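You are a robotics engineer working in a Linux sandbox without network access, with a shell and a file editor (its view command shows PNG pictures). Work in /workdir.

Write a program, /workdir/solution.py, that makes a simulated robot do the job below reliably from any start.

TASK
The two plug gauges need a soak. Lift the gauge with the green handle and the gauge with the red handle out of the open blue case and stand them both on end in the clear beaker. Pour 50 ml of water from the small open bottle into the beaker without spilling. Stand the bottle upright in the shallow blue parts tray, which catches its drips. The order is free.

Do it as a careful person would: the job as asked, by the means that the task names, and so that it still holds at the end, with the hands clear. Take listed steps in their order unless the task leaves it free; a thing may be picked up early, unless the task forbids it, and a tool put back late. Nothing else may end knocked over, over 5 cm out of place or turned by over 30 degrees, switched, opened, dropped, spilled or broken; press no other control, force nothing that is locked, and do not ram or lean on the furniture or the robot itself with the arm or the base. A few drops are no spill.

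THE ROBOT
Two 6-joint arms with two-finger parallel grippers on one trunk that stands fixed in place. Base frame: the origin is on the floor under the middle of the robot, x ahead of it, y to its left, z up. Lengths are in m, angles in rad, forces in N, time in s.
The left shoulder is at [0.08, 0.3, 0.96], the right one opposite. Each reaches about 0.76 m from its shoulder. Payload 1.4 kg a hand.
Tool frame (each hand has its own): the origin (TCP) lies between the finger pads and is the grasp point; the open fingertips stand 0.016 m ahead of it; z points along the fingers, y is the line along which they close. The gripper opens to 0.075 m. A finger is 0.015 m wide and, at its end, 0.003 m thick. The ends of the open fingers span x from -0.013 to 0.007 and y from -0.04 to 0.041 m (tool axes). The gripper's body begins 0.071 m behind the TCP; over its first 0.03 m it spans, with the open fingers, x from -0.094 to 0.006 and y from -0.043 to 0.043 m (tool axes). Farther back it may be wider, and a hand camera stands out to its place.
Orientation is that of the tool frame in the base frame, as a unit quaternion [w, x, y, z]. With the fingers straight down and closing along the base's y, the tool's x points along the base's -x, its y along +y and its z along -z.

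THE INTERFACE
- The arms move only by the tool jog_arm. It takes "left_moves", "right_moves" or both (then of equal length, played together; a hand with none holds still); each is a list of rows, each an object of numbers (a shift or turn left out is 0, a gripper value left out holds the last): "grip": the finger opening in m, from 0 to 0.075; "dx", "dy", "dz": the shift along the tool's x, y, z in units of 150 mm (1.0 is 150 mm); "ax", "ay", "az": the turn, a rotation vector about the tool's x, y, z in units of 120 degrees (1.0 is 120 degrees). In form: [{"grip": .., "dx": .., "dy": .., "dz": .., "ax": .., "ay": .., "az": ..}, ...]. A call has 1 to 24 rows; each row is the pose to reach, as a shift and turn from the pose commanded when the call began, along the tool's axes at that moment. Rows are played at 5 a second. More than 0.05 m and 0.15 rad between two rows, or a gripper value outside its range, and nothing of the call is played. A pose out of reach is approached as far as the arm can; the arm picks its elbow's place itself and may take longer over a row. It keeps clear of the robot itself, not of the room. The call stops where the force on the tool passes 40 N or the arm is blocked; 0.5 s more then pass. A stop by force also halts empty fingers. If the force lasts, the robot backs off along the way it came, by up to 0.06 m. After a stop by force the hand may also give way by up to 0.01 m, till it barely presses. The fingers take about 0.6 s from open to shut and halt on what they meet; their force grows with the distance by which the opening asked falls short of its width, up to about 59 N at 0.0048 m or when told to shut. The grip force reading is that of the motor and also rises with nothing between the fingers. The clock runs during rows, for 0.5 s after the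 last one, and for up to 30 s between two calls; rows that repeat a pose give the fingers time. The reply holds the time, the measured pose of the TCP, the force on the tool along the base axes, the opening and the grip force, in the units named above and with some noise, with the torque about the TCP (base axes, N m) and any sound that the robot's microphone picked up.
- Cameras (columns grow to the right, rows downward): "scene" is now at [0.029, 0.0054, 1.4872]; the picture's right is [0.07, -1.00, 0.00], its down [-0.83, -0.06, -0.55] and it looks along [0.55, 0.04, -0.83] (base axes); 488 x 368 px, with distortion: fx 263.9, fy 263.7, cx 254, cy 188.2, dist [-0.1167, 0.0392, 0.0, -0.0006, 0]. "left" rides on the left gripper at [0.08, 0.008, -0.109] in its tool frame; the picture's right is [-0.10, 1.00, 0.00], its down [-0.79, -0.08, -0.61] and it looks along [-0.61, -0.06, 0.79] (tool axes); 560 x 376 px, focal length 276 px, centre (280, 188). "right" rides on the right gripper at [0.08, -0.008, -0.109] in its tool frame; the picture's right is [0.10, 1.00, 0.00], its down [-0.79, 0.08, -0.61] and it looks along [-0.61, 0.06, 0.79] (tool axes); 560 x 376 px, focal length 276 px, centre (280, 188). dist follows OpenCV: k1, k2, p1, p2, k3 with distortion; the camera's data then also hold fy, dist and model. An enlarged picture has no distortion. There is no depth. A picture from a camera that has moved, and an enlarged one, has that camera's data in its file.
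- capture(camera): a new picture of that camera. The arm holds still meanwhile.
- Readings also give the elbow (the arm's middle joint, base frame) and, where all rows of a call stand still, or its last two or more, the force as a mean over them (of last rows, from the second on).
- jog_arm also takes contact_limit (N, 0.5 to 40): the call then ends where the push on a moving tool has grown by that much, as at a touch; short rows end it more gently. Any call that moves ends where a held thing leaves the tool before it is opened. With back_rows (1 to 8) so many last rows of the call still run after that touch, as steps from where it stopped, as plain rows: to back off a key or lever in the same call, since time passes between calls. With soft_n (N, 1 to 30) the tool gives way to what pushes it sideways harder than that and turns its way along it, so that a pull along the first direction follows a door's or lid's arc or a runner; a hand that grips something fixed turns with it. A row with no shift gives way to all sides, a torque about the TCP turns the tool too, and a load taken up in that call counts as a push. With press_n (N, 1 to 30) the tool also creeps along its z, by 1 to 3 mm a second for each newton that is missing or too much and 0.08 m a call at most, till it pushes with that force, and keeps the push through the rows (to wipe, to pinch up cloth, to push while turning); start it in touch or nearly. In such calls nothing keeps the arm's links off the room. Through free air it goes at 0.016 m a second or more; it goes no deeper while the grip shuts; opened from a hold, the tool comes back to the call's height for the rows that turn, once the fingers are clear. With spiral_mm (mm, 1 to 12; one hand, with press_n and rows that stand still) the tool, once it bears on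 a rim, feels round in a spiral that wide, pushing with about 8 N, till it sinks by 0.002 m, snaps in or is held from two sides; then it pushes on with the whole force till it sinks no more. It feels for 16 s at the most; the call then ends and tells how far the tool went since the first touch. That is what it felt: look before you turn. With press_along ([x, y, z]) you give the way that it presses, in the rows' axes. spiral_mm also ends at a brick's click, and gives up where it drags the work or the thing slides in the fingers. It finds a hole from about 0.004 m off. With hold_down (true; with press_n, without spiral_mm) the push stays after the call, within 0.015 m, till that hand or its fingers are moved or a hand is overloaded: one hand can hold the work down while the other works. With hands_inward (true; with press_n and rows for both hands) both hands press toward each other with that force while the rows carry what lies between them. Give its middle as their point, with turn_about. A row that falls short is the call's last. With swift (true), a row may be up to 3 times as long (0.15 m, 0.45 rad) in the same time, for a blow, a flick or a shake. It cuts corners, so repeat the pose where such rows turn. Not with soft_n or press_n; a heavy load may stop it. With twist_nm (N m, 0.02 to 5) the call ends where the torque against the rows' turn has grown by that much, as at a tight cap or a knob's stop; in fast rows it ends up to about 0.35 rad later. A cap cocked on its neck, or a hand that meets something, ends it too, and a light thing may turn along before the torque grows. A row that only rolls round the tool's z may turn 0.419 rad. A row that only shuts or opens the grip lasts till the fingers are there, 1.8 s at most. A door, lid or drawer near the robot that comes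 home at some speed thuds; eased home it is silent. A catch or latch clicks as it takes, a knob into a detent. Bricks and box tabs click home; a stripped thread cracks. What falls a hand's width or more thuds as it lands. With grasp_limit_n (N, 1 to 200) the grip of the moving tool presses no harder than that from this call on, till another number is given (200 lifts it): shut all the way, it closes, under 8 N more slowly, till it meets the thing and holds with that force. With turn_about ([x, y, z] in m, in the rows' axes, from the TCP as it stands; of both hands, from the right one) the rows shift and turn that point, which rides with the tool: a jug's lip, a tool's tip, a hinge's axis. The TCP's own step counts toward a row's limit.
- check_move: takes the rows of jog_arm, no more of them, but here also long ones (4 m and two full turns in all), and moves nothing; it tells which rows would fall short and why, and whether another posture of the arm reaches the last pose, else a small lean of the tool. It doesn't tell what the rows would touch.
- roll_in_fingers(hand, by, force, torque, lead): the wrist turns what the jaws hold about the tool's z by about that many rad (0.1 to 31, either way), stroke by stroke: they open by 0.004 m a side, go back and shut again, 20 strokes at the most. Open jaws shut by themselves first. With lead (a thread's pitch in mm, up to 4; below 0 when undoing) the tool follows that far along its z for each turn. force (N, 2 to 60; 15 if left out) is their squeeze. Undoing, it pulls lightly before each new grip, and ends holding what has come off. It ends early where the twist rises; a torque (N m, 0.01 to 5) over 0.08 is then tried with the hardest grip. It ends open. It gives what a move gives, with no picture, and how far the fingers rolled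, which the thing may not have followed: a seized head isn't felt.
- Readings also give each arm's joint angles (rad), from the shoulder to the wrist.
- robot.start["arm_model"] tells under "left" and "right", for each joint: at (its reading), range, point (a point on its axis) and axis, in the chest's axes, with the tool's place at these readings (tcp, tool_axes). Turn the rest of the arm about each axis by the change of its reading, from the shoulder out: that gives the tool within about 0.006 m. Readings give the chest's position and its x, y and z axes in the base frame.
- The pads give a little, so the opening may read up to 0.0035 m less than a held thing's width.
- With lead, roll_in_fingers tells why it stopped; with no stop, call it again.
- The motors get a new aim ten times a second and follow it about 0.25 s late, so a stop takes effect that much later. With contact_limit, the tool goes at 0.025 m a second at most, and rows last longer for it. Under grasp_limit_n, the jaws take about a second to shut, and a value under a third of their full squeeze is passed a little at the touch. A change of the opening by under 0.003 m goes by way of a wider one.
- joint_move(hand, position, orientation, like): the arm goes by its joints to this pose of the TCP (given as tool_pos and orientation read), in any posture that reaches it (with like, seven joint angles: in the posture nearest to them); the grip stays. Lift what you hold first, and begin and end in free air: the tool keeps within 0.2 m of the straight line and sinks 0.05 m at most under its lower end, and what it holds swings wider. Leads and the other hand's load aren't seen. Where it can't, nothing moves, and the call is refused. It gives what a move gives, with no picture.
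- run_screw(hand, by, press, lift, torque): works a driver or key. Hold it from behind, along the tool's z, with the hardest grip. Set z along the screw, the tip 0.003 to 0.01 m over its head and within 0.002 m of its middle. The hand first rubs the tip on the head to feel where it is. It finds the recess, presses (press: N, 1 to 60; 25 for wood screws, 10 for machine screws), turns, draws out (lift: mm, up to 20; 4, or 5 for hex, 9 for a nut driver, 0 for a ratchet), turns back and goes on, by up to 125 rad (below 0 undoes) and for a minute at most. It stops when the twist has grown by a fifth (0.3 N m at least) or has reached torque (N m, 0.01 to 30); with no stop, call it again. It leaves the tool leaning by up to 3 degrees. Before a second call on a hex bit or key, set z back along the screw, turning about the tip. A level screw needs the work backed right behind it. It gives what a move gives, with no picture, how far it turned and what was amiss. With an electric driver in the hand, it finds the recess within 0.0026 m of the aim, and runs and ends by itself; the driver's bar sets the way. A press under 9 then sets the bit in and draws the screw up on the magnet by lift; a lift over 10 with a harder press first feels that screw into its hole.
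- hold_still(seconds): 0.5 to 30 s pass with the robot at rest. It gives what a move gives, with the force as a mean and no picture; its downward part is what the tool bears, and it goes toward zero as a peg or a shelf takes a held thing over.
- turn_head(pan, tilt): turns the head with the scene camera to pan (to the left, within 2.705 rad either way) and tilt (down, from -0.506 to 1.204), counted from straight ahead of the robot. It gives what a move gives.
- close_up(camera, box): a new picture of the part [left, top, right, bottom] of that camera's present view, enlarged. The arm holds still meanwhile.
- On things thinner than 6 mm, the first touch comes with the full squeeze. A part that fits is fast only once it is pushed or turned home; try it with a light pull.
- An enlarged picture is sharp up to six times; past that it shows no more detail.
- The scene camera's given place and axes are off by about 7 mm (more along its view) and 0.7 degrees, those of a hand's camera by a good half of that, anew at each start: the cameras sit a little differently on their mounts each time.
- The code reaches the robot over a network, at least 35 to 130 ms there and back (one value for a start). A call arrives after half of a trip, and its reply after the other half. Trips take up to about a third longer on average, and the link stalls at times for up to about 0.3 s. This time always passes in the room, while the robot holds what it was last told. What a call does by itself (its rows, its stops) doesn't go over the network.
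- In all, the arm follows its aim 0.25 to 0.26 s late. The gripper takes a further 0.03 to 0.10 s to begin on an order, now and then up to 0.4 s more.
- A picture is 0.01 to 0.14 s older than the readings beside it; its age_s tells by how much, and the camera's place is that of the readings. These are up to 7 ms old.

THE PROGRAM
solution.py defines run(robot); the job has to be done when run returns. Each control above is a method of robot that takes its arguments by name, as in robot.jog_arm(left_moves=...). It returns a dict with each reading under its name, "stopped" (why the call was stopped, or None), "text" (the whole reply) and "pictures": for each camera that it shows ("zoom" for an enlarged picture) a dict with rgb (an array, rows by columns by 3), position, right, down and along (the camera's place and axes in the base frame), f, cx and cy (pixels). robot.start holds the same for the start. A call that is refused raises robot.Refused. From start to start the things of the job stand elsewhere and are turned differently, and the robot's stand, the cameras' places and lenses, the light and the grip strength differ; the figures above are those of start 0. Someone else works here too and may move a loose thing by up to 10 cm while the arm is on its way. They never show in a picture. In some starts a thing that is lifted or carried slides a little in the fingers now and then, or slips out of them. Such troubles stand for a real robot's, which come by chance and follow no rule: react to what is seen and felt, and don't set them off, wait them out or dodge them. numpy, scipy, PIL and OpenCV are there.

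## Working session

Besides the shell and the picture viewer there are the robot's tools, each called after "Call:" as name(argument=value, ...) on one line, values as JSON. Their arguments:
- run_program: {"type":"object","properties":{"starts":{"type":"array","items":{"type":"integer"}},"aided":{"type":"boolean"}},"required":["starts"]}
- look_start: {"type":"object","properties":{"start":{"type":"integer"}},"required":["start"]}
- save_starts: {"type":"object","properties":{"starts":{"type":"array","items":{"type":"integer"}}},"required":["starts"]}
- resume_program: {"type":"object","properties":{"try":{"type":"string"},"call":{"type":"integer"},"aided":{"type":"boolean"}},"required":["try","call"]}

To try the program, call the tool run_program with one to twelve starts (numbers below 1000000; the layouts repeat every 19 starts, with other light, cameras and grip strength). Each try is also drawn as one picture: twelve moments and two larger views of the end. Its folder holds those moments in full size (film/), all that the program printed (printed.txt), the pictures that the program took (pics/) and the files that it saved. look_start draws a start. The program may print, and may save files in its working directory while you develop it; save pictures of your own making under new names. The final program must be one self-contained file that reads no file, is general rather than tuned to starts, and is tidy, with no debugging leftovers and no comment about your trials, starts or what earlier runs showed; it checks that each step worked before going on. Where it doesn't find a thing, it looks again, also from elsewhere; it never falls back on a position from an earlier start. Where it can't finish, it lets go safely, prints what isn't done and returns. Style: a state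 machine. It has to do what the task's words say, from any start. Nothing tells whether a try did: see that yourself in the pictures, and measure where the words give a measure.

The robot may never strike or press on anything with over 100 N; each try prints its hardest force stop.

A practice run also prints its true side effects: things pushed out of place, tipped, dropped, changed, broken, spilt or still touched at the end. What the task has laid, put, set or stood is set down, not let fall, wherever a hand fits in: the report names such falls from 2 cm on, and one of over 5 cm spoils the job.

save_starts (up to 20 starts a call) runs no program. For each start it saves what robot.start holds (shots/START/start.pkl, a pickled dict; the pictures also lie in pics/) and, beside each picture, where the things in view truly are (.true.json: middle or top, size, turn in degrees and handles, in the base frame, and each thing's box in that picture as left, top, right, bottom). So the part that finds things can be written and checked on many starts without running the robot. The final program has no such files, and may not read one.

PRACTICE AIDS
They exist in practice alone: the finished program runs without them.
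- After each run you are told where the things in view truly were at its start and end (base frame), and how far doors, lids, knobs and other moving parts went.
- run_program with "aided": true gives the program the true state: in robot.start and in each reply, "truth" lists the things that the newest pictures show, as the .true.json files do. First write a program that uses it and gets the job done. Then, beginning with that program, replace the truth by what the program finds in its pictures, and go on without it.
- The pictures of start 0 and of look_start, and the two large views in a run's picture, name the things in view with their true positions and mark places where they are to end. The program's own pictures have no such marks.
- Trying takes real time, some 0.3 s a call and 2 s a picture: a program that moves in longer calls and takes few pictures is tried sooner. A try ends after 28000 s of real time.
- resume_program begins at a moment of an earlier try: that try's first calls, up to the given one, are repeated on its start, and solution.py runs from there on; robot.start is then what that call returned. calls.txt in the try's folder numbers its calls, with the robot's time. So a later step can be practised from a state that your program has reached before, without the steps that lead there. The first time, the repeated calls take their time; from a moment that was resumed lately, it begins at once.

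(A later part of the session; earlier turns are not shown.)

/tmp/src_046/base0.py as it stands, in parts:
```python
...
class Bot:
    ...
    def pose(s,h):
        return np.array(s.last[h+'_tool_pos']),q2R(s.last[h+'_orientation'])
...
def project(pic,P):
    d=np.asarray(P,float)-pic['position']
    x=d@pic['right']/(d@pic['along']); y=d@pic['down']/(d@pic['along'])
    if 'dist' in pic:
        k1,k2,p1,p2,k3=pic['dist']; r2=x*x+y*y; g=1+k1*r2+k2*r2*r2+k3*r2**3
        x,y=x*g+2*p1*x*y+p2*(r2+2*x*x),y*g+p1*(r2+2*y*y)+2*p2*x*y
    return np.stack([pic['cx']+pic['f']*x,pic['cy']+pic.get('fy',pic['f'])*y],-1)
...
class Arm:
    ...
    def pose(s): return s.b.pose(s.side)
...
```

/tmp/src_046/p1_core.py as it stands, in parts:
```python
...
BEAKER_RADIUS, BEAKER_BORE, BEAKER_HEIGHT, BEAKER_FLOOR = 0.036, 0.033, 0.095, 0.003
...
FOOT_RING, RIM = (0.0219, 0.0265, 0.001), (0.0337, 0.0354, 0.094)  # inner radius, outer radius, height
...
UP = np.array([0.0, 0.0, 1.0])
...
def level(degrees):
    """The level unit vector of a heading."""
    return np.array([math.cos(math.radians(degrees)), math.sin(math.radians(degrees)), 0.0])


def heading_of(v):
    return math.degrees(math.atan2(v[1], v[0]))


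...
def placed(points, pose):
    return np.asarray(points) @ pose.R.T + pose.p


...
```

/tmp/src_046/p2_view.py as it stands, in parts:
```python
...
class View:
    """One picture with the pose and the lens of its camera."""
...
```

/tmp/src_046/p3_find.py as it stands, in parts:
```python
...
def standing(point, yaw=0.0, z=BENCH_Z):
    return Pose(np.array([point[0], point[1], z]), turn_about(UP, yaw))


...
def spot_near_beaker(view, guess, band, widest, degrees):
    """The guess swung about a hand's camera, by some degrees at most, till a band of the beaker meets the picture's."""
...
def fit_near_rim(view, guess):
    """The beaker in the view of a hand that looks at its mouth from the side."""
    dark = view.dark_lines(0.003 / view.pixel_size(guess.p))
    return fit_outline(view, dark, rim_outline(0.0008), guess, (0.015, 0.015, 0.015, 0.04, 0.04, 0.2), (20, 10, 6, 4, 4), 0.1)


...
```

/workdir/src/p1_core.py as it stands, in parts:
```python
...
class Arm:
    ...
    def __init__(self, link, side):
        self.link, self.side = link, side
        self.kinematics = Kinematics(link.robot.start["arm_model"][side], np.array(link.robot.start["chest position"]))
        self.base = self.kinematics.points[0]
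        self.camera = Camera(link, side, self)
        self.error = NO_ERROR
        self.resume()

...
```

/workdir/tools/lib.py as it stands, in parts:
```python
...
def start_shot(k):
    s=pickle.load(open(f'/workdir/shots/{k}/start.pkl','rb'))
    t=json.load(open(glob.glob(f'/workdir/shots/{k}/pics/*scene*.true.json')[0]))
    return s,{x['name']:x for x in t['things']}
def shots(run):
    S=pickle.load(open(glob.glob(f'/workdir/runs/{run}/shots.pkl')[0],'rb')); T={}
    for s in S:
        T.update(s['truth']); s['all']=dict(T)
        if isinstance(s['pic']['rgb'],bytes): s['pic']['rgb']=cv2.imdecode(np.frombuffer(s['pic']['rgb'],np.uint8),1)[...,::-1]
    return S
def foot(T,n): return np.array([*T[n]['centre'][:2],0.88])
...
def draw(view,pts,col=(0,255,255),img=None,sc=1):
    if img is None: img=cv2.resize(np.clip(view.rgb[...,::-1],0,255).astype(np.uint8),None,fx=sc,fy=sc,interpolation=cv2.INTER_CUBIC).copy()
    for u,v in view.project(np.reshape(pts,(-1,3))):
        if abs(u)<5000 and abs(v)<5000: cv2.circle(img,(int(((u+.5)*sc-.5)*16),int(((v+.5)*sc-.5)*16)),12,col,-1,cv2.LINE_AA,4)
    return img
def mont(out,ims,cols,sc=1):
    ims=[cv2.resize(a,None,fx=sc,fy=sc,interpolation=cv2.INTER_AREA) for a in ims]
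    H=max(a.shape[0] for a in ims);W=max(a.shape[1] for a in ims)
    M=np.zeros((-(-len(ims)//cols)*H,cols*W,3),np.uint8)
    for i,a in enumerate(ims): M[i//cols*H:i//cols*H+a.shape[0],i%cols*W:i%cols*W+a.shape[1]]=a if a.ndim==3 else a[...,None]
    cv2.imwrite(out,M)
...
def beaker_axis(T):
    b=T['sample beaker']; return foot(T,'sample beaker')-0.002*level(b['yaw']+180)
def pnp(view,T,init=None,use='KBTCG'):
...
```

```bash
cd /workdir; cat > /tmp/w1.py <<'E'
import sys; sys.path.insert(0,'/workdir/tools')
from lib import *
def pic(f):
    j=json.load(open(f[:-4]+'.json')); j['rgb']=cv2.imread(f)[...,::-1]; return j
ims=[]
for run in sys.argv[1:]:
    k=int(run.split('start')[1]); s,T=start_shot(k%19); b=standing(foot(T,'sample beaker'))
    for f in sorted(glob.glob(f'/workdir/runs/{run}/pics/*_zoom.png')):
        n=int(os.path.basename(f)[:3])
        if n<150: continue
        j=json.load(open(f[:-4]+'.json'))
        if j['position'][2]>1.3 or j['position'][1]<0.05: continue
        a=cv2.imread(f); cv2.putText(a,run+' '+os.path.basename(f),(4,14),0,.5,(0,255,255),1); ims.append(a); break
mont('/workdir/view/a.png',ims,4,1)
E
python /tmp/w1.py $(ls runs | grep ^046)
```

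```text
(no output)
```

View /workdir/view/a.png

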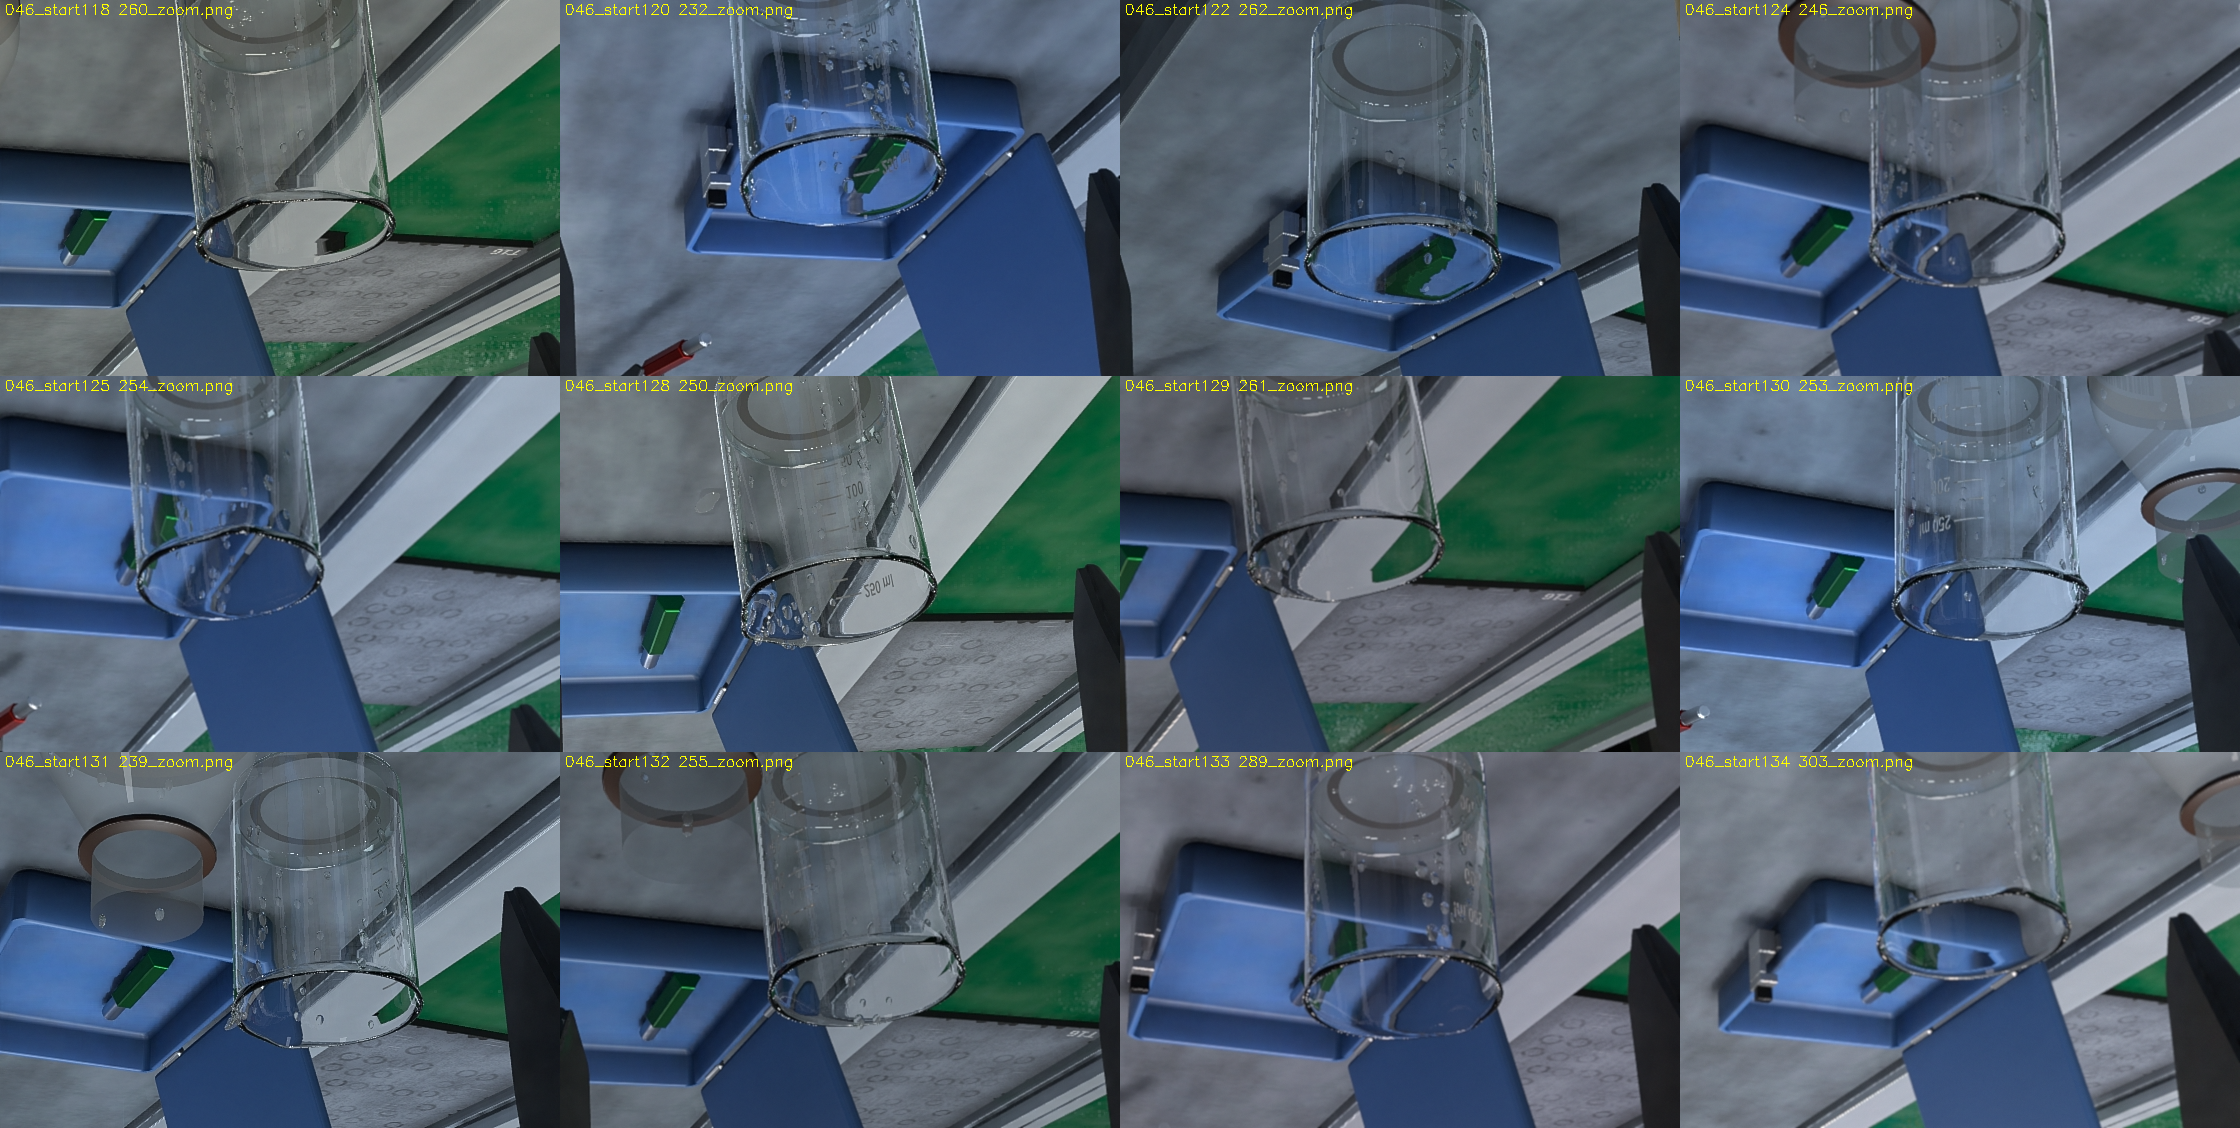

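```bash
cd /workdir; cat > /tmp/w2.py <<'E'
import sys; sys.path.insert(0,'/workdir/tools')
from lib import *
def pic(f):
    j=json.load(open(f[:-4]+'.json')); j['rgb']=cv2.imread(f)[...,::-1]; return j
ims=[]
for run in sys.argv[1:]:
    k=int(run.split('start')[1]); s,T=start_shot(k%19); b=standing(beaker_axis(T),T['sample beaker']['yaw']+180)
    for f in sorted(glob.glob(f'/workdir/runs/{run}/pics/*_zoom.png')):
        n=int(os.path.basename(f)[:3])
        if n<150: continue
        j=json.load(open(f[:-4]+'.json'))
        if j['position'][2]>1.3 or j['position'][1]<0.05: continue
        v=View(pic(f)); g=spot_near_beaker(v,b,RIM,0.001,8); r=fit_near_rim(v,g).pose
        raw=cv2.imread(f); sc=3; a=cv2.resize(raw,None,fx=sc,fy=sc,interpolation=cv2.INTER_CUBIC)
        a=cv2.convertScaleAbs(a,alpha=2.0,beta=-70)
        h=heading_of(r.p-v.pose.p)-heading_of(r.R[:,0])
        for ml,col in ((40,(255,120,0)),(50,(0,255,255)),(60,(0,0,255))):
            z=BEAKER_FLOOR+ml*1e-6/(np.pi*BEAKER_BORE**2)
            pts=[BEAKER_BORE*level(h+d)+z*UP for c in (-50,-25,0,25,50) for d in np.linspace(c-3,c+3,12)]
            draw(v,placed(np.array(pts),r),col,a,sc)
        u,w=(v.project(placed(BEAKER_BORE*level(h)+0.0176*UP,r)[None])[0]*sc).astype(int)
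        a=cv2.copyMakeBorder(a,300,300,300,300,0)[w+300-190:w+300+110,u:u+600][::-1,::-1].copy()
        cv2.putText(a,run+' '+open(f'/workdir/runs/{run}/printed.txt').read().split(' ml are')[0].split()[-1],(4,16),0,.6,(0,255,255),2); ims.append(a); break
mont('/workdir/view/a.png',ims,3,1)
E
python /tmp/w2.py $(ls runs | grep ^046)
```

```text
(no output)
```

View /workdir/view/a.png

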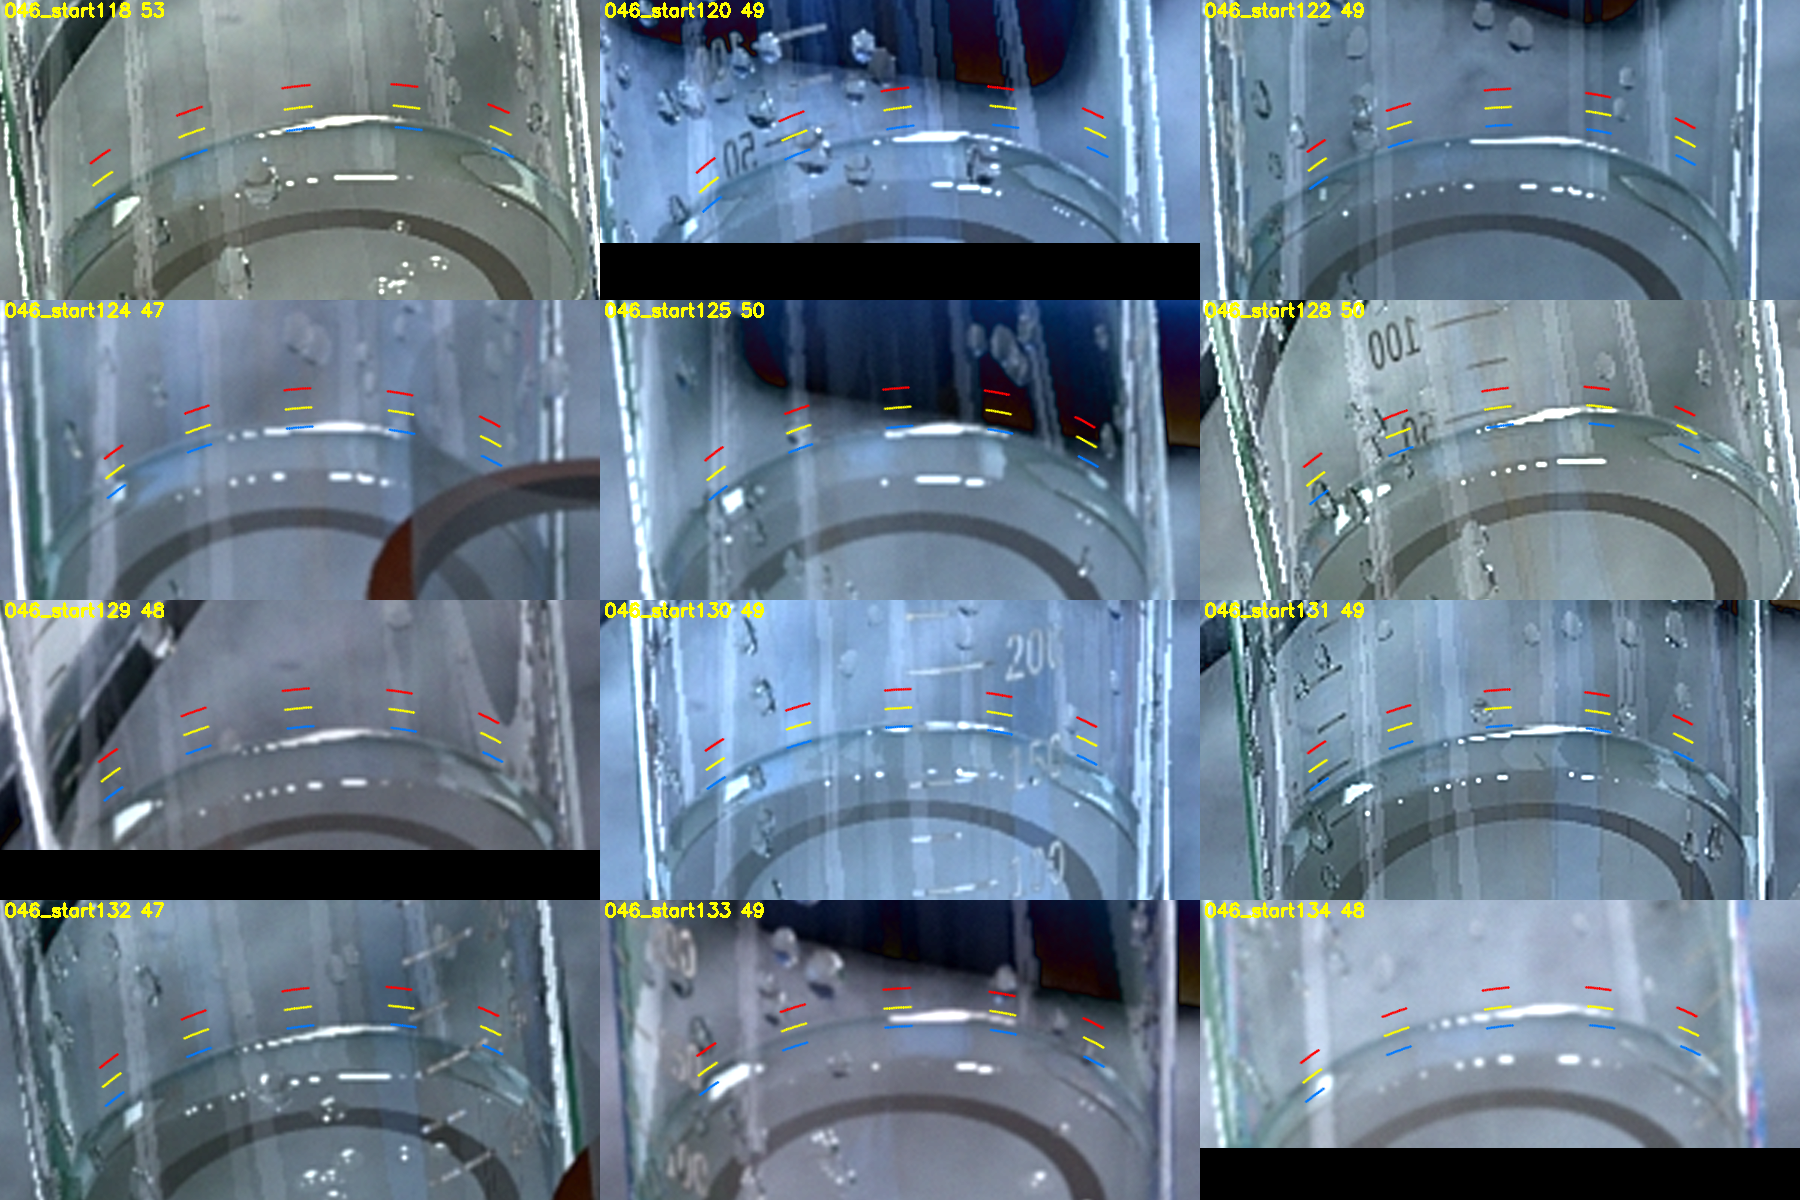

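```bash
cd /workdir; grep -l "side " runs/*/log.txt 2>/dev/null | head -20; grep -h -E "^.{0,12}side |no side" runs/*/log.txt | head -20; grep -n "def refraction" -A16 src/p3_find.py; sed -n 1,100p src/dev.py; ls tools view
```

```text
runs/022_start10/log.txt
runs/022_start2/log.txt
runs/022_start4/log.txt
runs/022_start7/log.txt
runs/025_start2/log.txt
runs/025_start3/log.txt
runs/025_start7/log.txt
runs/028_start33/log.txt
runs/028_start34/log.txt
runs/028_start35/log.txt
runs/028_start36/log.txt
runs/028_start37/log.txt
runs/028_start38/log.txt
runs/028_start39/log.txt
runs/028_start40/log.txt
runs/028_start41/log.txt
runs/028_start42/log.txt
runs/028_start43/log.txt
runs/028_start47/log.txt
runs/029_start33/log.txt
[209 566s] side left 0.37805288324100444
[117 386s] side left 72.83952701036209
[212 529s] side right 0.2089304754162989
[176 480s] side left 69.53952801472937
[197 569s] no side
[126 426s] side left 72.79188388413446
[129 413s] side left 133.9397337024445
[142 387s] side left 66.52780568928132
[184 498s] side right 82.06952211925082
[142 425s] side left 114.89802332092908
[151 460s] side left 5.507007645883094
[132 414s] side right 151.11162422343867
[140 440s] side left 0.24740203059978938
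[143 437s] side left 78.09628769880949
[135 422s] side left 1.0964457631878866
[137 436s] side left 74.17041455828142
[135 440s] side left 133.40257941797964
[136 411s] side right 3.013217151583442
[137 424s] side right 105.40417791482028
[186 504s] side right 58.17188849451884
283:def refraction(view, beaker):
284-    """How far the beaker's foot ring seems to shift, away from the camera, for each ml of water."""
285-    sight = unit(beaker.p - view.pose.p)
286-    sine = math.hypot(*sight[:2])
287-    slope = math.tan(math.asin(sine)) - math.tan(math.asin(sine / WATER_INDEX))
288-    return unit(sight * [1, 1, 0]) * slope * 1e-6 / (math.pi * BEAKER_BORE ** 2)
289-
290-
291-def fit_foot_ring(view, guess):
292-    """The foot ring as it seems to lie, without its near side, which water may hide."""
293-    return fit_outline(view, -view.shade(), band_outline(FOOT_RING, 125), guess, (0.004, 0.004, 0, 0, 0, 0), (9, 5, 3, 3), 0.08)
294-
295-
296-def spot_near_beaker(view, guess, band, widest, degrees):
297-    """The guess swung about a hand's camera, by some degrees at most, till a band of the beaker meets the picture's."""
298-    angles = np.radians(np.linspace(-degrees, degrees, 111))
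299-    swings = Rotation.from_rotvec([view.pose.R @ (a, b, 0) for a in angles for b in angles]).as_matrix()


# ---- development only
import pickle, time, traceback, functools
np.set_printoptions(precision=4,suppress=True,linewidth=200)
SHOTS=[]; TR={}; LOG=open('log.txt','w'); JOB=[None]
mm=lambda v:np.round(np.array(v,float)*1000,1)
def note(*a): print(f'[{len(SHOTS)} {JOB[0].link.readings["t"]:.0f}s]',*a,file=LOG,flush=True)
_call=Link.call
def call(self,name,**k):
    r=_call(self,name,**k)
    for t in r.get('truth',[]): TR[t['name']]=t
    if name in('capture','close_up'):
        pic=dict(list(r['pictures'].values())[0]); pic['rgb']=cv2.imencode('.png',pic['rgb'][...,::-1])[1].tobytes()
        j=JOB[0]; arm={'left':j.left,'right':j.right}.get(k['camera'])
        SHOTS.append(dict(tag=STATE[0],cam=k['camera'],zoom=name=='close_up',pic=pic,truth={t['name']:t for t in r.get('truth',[])},read={a:b for a,b in self.readings.items() if a not in('pictures','truth','text','arm_model')},
            rerr=tuple(j.right.error),misfit=arm and arm.camera.misfit.copy(),error=arm and tuple(arm.error),hb=j.held_bottle and tuple(j.held_bottle),hg=j.held_gauge and tuple(j.held_gauge),ml=j.ml,colour=j.colour,lay={a:b and tuple(b) for a,b in vars(j.layout).items()}))
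    elif 'sound' in r['text'].lower() and name!='x':
        note('SOUND',[l for l in r['text'].split('\n') if 'sound' in l.lower()])
    return r
Link.call=call
STATE=['']
def wrap(owner,name,after):
    f=getattr(owner,name) if owner else globals()[name]
    @functools.wraps(f)
    def g(*a,**k):
        r=f(*a,**k)
        try:
            t=after(r,*a,**k)
            if t is not None: note(name,t)
        except Exception as e: note(name,'note failed',repr(e))
        return r
    setattr(owner,name,g) if owner else globals().__setitem__(name,g)
def state(name):
    f=getattr(Job,name)
    def g(self):
        STATE[0]=name; note('==',name,self.task)
        try: return f(self)
        except Setback as e: note('SETBACK',e); raise
    setattr(Job,name,g)
for n in 'get_ready survey recover finish grip_bottle tip_bottle pour right_bottle stand_bottle put_bottle_back post_watch carry_gauge aim_gauge grip_anew seek_gauge grip_gauge lay_gauge stand_gauge'.split(): state(n)
def hp(R): return f"{heading_of(R[:,2]):.0f}/{-math.degrees(math.asin(R[2,2])):.0f}"
def tc(n): return np.array(TR[n]['centre']) if n in TR else np.full(3,np.nan)
def scene_off(): return np.r_[(JOB[0].layout.beaker.p-axis())[:2],0]
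def axis(): return tc('sample beaker')-0.002*level(TR['sample beaker']['yaw']+180) if 'sample beaker' in TR else np.full(3,np.nan)
def tr(n): t=TR.get(n); return t and f"true tilt {t['tilt']} z {t['foot_top_z']} at {mm(tc(n)-axis())[:2]}"
wrap(None,'fit_fingertips',lambda r,v,gap,tool:f'{r and mm(relative(r.p,tool))}')
wrap(None,'fit_rim',lambda r,*a:f'{r.pose.p[:2]} {r.share:.2f}' if r.share<0.6 else None)
wrap(None,'fit_standing_bottle',lambda r,*a:f'{r.pose.p[:2]} {r.share:.2f}' if r.share<0.55 else None)
wrap(None,'fit_near_bottle',lambda r,v,g,w:f'{r and mm(placed(.07*UP,r)-placed(.07*UP,g))} {r and r.R[:,2]}')
wrap(None,'fit_held_bottle',lambda r,v,g,sl:f'{mm((placed(.07*UP,r.pose)-placed(.07*UP,g))@JOB[0].left.pose.R)} {angle_between(r.pose.R[:,2],g.R[:,2]):.1f}deg {r.share:.2f} est-true {mm(placed(.07*UP,r.pose)-tc("small water bottle")-scene_off())} tilt {angle_between(r.pose.R[:,2],UP):.1f} {tr("small water bottle")}')
wrap(None,'fit_near_foot',lambda r,v,g:f'{r.share:.2f} el {90-angle_between(v.pose.p-g.p,g.R[:,2]):.0f}')
wrap(None,'fit_near_rim',lambda r,v,g:f'{r.share:.2f} el {90-angle_between(v.pose.p-placed(RIM[2]*UP,r.pose),r.pose.R[:,2]):.0f} rim off {mm(placed(RIM[2]*UP,r.pose)-placed(RIM[2]*UP,g))}')
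wrap(None,'plan_watch',lambda r,*a:r and hp(r.R))
SH=[]
wrap(None,'spot_held_gauge',lambda r,*a:SH.append(round(r.share,2)))
wrap(None,'cross_sights',lambda r,*a:f'shares {SH[-2:]} discord {mm(r[2])} lean {np.degrees(r[1][:2]).round(1)}')
wrap(Job,'sight_gauge',lambda r,j,w:f'{hp(j.right.pose.R)} by {mm(r)} error {mm(j.right.error.p)} {np.degrees(turn_vector(j.right.error.R)).round(1)} est-true {held_err(j.right)}')
wrap(Arm,'creep',lambda r,a,*p:f'off {mm(a.pose.p-p[-1].p)} lag {mm(a.pose.p-a.goal.p)} elbow {a.q[2]:.2f}')
def held_err(a):
    j=JOB[0]
    if a is j.right and j.held_gauge: return mm(placed([.013,0,0],composed(a.pose,j.held_gauge))-tc(j.colour+" plug gauge")-scene_off())
wrap(Arm,'learn_error',lambda r,a,*x:None if a.side=='right' else f'{mm(a.error.p)} {np.degrees(turn_vector(a.error.R)).round(1)} scene off {mm(scene_off())}')
wrap(None,'fit_foot_ring',lambda r,v,g:f'{mm(r.pose.p-JOB[0].layout.beaker.p)[:2]} {r.share:.2f} ml before {JOB[0].ml:.1f}'+(f' tilt {angle_between(composed(JOB[0].left.pose,JOB[0].held_bottle).R[:,2],UP):.1f}' if JOB[0].held_bottle else ''))
wrap(None,'plan_pour',lambda r,*a:r and f'{r.toward} {r.skew} {mm(r.lifts)} stream {mm(r.stream_room())}')
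wrap(None,'plan_bottle_grip',lambda r,*a:r and hp(r[2].R))
def stand_note(r,a,lay,h,st,*x):
    if STATE[0]=='seek_gauge': return
    if r is None: return 'None'
    d=r.way_down[-1]; P=placed(np.r_[gripper_points(.019)[gripper_points(.019)[:,2]>-.06],placed(GAUGE,h)],d)
    return f'{hp(d.R)} {hp(r.middle.R)[-3:]} {hp(r.high.R)[-3:]} score {mm(r.score)} room {mm(room_in_beaker(P-lay.beaker.p))} {[float(mm(room_from_gauge(o,P))) for o in st]} foot {mm((placed(GAUGE_FOOT,composed(d,h))-lay.beaker.p)@turn_about(UP,heading_of(d.R[:,2])))} lean {angle_between(d.R@h.R[:,0],-UP):.0f}'
wrap(None,'plan_gauge_stand',stand_note)
wrap(None,'plan_slant',lambda r,*a:r)
wrap(None,'plan_pick',lambda r,*a:r and STATE[0]=='grip_gauge' and f'{tuple(r.style)} {r[1:]}' or None)
wrap(None,'likeness',lambda r,*a:f'{r:.2f}' if r<0.75 else None)
wrap(None,'find_resting_gauge',lambda r,v,c,lay,m:r and f'{c} in case {mm(relative(r.p,lay.case))} {heading_of(r.R[:,0]):.0f} pitch {pitch_of(r):.0f} est-true {mm(placed([.013,0,0],r)-tc(c+" plug gauge")-scene_off())}' or 'None')
wrap(None,'fit_near_gauge',lambda r,v,c,g,w:f'{r and mm(r.p-g.p)} {r and round(heading_of(r.R[:,0]),1)}')
wrap(None,'fit_held_gauge',lambda r,v,c,g:f'{mm((r.pose.p-g.p)@g.R)} {angle_between(r.pose.R[:,0],g.R[:,0]):.1f}deg {r.share:.2f} end {mm(relative(placed([-.027,0,0],r.pose),JOB[0].right.pose))} slant {math.degrees(math.asin(r.pose.R[:,0]@JOB[0].right.pose.R[:,2])):.0f} est-true {mm(placed([.013,0,0],r.pose)-tc(c+" plug gauge")-scene_off())} lean {angle_between(r.pose.R[:,0],-UP):.0f} {tr(c+" plug gauge")}')
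wrap(None,'find_standing_gauge',lambda r,v,c,b,f,l:r and f'{c} foot {mm(placed(GAUGE_FOOT,r)-b.p)} top {mm(placed([-.027,0,0],r)-b.p)} lean {angle_between(r.R[:,0],-UP):.0f} est-true {mm(placed([.013,0,0],r)-tc(c+" plug gauge")-scene_off())} {tr(c+" plug gauge")}')
ZS=[]
_play=Arm.play
def play(self,*a,**k):
    _play(self,*a,**k); ZS.append(self.pose.p[2])
Arm.play=play
_ltt=Arm.lower_till_touch
def ltt(self,*a,**k):
    ZS[:]=[self.pose.p[2]]; lag=self.pose.p[2]-self.goal.p[2]; r=_ltt(self,*a,**k)
    note('lower_till_touch',f'{r} at {self.pose.p} lag {mm(lag)} pressing {mm(self.pose.p-self.goal.p)} steps {mm(-np.diff(ZS))}'); return r
Arm.lower_till_touch=ltt
wrap(Arm,'set_gap',lambda r,a,*x,**k:f'{a.side} {a.gap} short {mm(a.pose.p-a.goal.p)} beaker {axis()[:2]}')
wrap(Arm,'squeeze',lambda r,a,*x,**k:f'{a.side} {a.gap} short {mm(a.pose.p-a.goal.p)}')
wrap(Job,'inspect_beaker',lambda r,j:f'ml {j.ml:.1f} '+' '.join(f'{n} {p and p.p[:2].round(3)}' for n,p in vars(j.layout).items()))
def run(robot):
    j=JOB[0]=Job(robot)
    for t in robot.start.get('truth',[]): TR[t['name']]=t
    try:
        DEV(j); j.run()
    except Exception: traceback.print_exc(file=LOG); print('CRASH'); 
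    finally: pickle.dump(SHOTS,open('shots.pkl','wb')); LOG.flush()
def DEV(j): pass
tools:
build.sh
crop.py
dl.sh
ed.py
grid.py
lg.sh
lib.py
mont.py
pourgeo.py
reach.py
summ.py

view:
a.png
a1.png
a2.png
a3.png
b.png
m0.png
m1.png
m2.png
m3.png
m4.png
```

```bash
cd /workdir; cat > /tmp/w3.py <<'E'
import sys,re; sys.path.insert(0,'/workdir/tools')
from lib import *
ims=[]
for lg in sorted(glob.glob('/workdir/runs/*/log.txt')):
    t=open(lg).read(); m=re.search(r'\] side (left|right) ([\d.]+)',t)
    if not m or not os.path.exists(lg[:-7]+'shots.pkl'): continue
    run=lg.split('/')[-2]; off=float(m[2])
    if run<'028': continue
    S=[s for s in shots(run) if s['tag']=='side' and s['zoom']]
    if not S: continue
    a=np.ascontiguousarray(S[-1]['pic']['rgb'][::-1,::-1,::-1]); print(run,off,S[-1]['ml'])
    cv2.putText(a,f"{run} {S[-1]['ml']:.1f}",(4,16),0,.6,(0,255,255),2); ims.append(a)
if ims: mont('/workdir/view/a.png',ims[:12],3,1.15)
E
python /tmp/w3.py; for s in 118 120 132 129 122; do echo $s; grep -n "" runs/046_start$s/calls.txt | sed -n '1p'; python - <<E
L=open('/workdir/runs/046_start$s/calls.txt').read().split('\n')
print([l[:60] for l in L[120:200:8]])
E
done
```

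```text
028_start34 114.89802332092908 48.12304723893953
028_start36 151.11162422343867 54.84782213464393
028_start37 0.24740203059978938 48.21912762522904
028_start38 78.09628769880949 48.90797790196739
028_start39 1.0964457631878866 51.18596351671776
028_start40 74.17041455828142 47.3338238272323
028_start41 133.40257941797964 50.98708767546603
028_start42 3.013217151583442 49.179146680158375
028_start43 105.40417791482028 52.16407752399224
029_start33 91.21086543211486 50.765458060205
029_start45 39.1124966311186 47.74602986750416
029_start49 4.61099933220709 47.505630849365026
029_start50 69.0501217784242 48.24386215195715
029_start55 87.10108081169517 49.532695444689246
032_start46 70.5777717433527 50.66305769264105
032_start56 0.37969132033781694 51.55062144447864
032_start57 18.343110423230588 49.658717615090495
032_start58 2.388387818605676 48.931867932462154
032_start59 71.63334777527042 49.47070775975068
032_start60 132.79176448965012 49.31813811859041
032_start62 103.0552779964042 50.157331164290795
118
1:1 2.4 s jog_arm
['121 115.9 s hold_still', '129 123.2 s hold_still', '137 128.0 s hold_still', '145 142.1 s jog_arm', '153 147.2 s jog_arm', '161 154.1 s capture', '169 164.7 s close_up', '177 173.5 s capture', '185 180.4 s jog_arm', '193 188.5 s jog_arm']
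120
1:1 2.4 s jog_arm
['121 126.9 s capture', '129 134.1 s jog_arm', '137 147.2 s jog_arm', '145 156.4 s jog_arm', '153 161.6 s capture', '161 169.6 s jog_arm', '169 177.8 s jog_arm', '177 190.6 s jog_arm', '185 198.7 s jog_arm', '193 211.3 s jog_arm']
132
1:1 2.4 s jog_arm
['121 122.6 s close_up', '129 135.4 s jog_arm', '137 142.4 s capture', '145 149.8 s jog_arm', '153 162.3 s jog_arm', '161 171.3 s jog_arm', '169 177.2 s jog_arm', '177 185.3 s jog_arm', '185 193.7 s jog_arm', '193 206.4 s jog_arm']
129
1:1 1.4 s jog_arm
['121 114.7 s capture', '129 122.9 s hold_still', '137 135.3 s jog_arm', '145 142.2 s capture', '153 148.4 s jog_arm', '161 156.2 s jog_arm', '169 162.6 s close_up', '177 173.2 s jog_arm', '185 180.8 s jog_arm', '193 188.8 s jog_arm']
122
1:1 2.4 s jog_arm
['121 117.5 s close_up', '129 123.1 s close_up', '137 130.4 s close_up', '145 135.0 s close_up', '153 150.6 s jog_arm', '161 155.9 s jog_arm', '169 163.4 s jog_arm', '177 171.1 s close_up', '185 181.6 s jog_arm', '193 190.3 s jog_arm']
```

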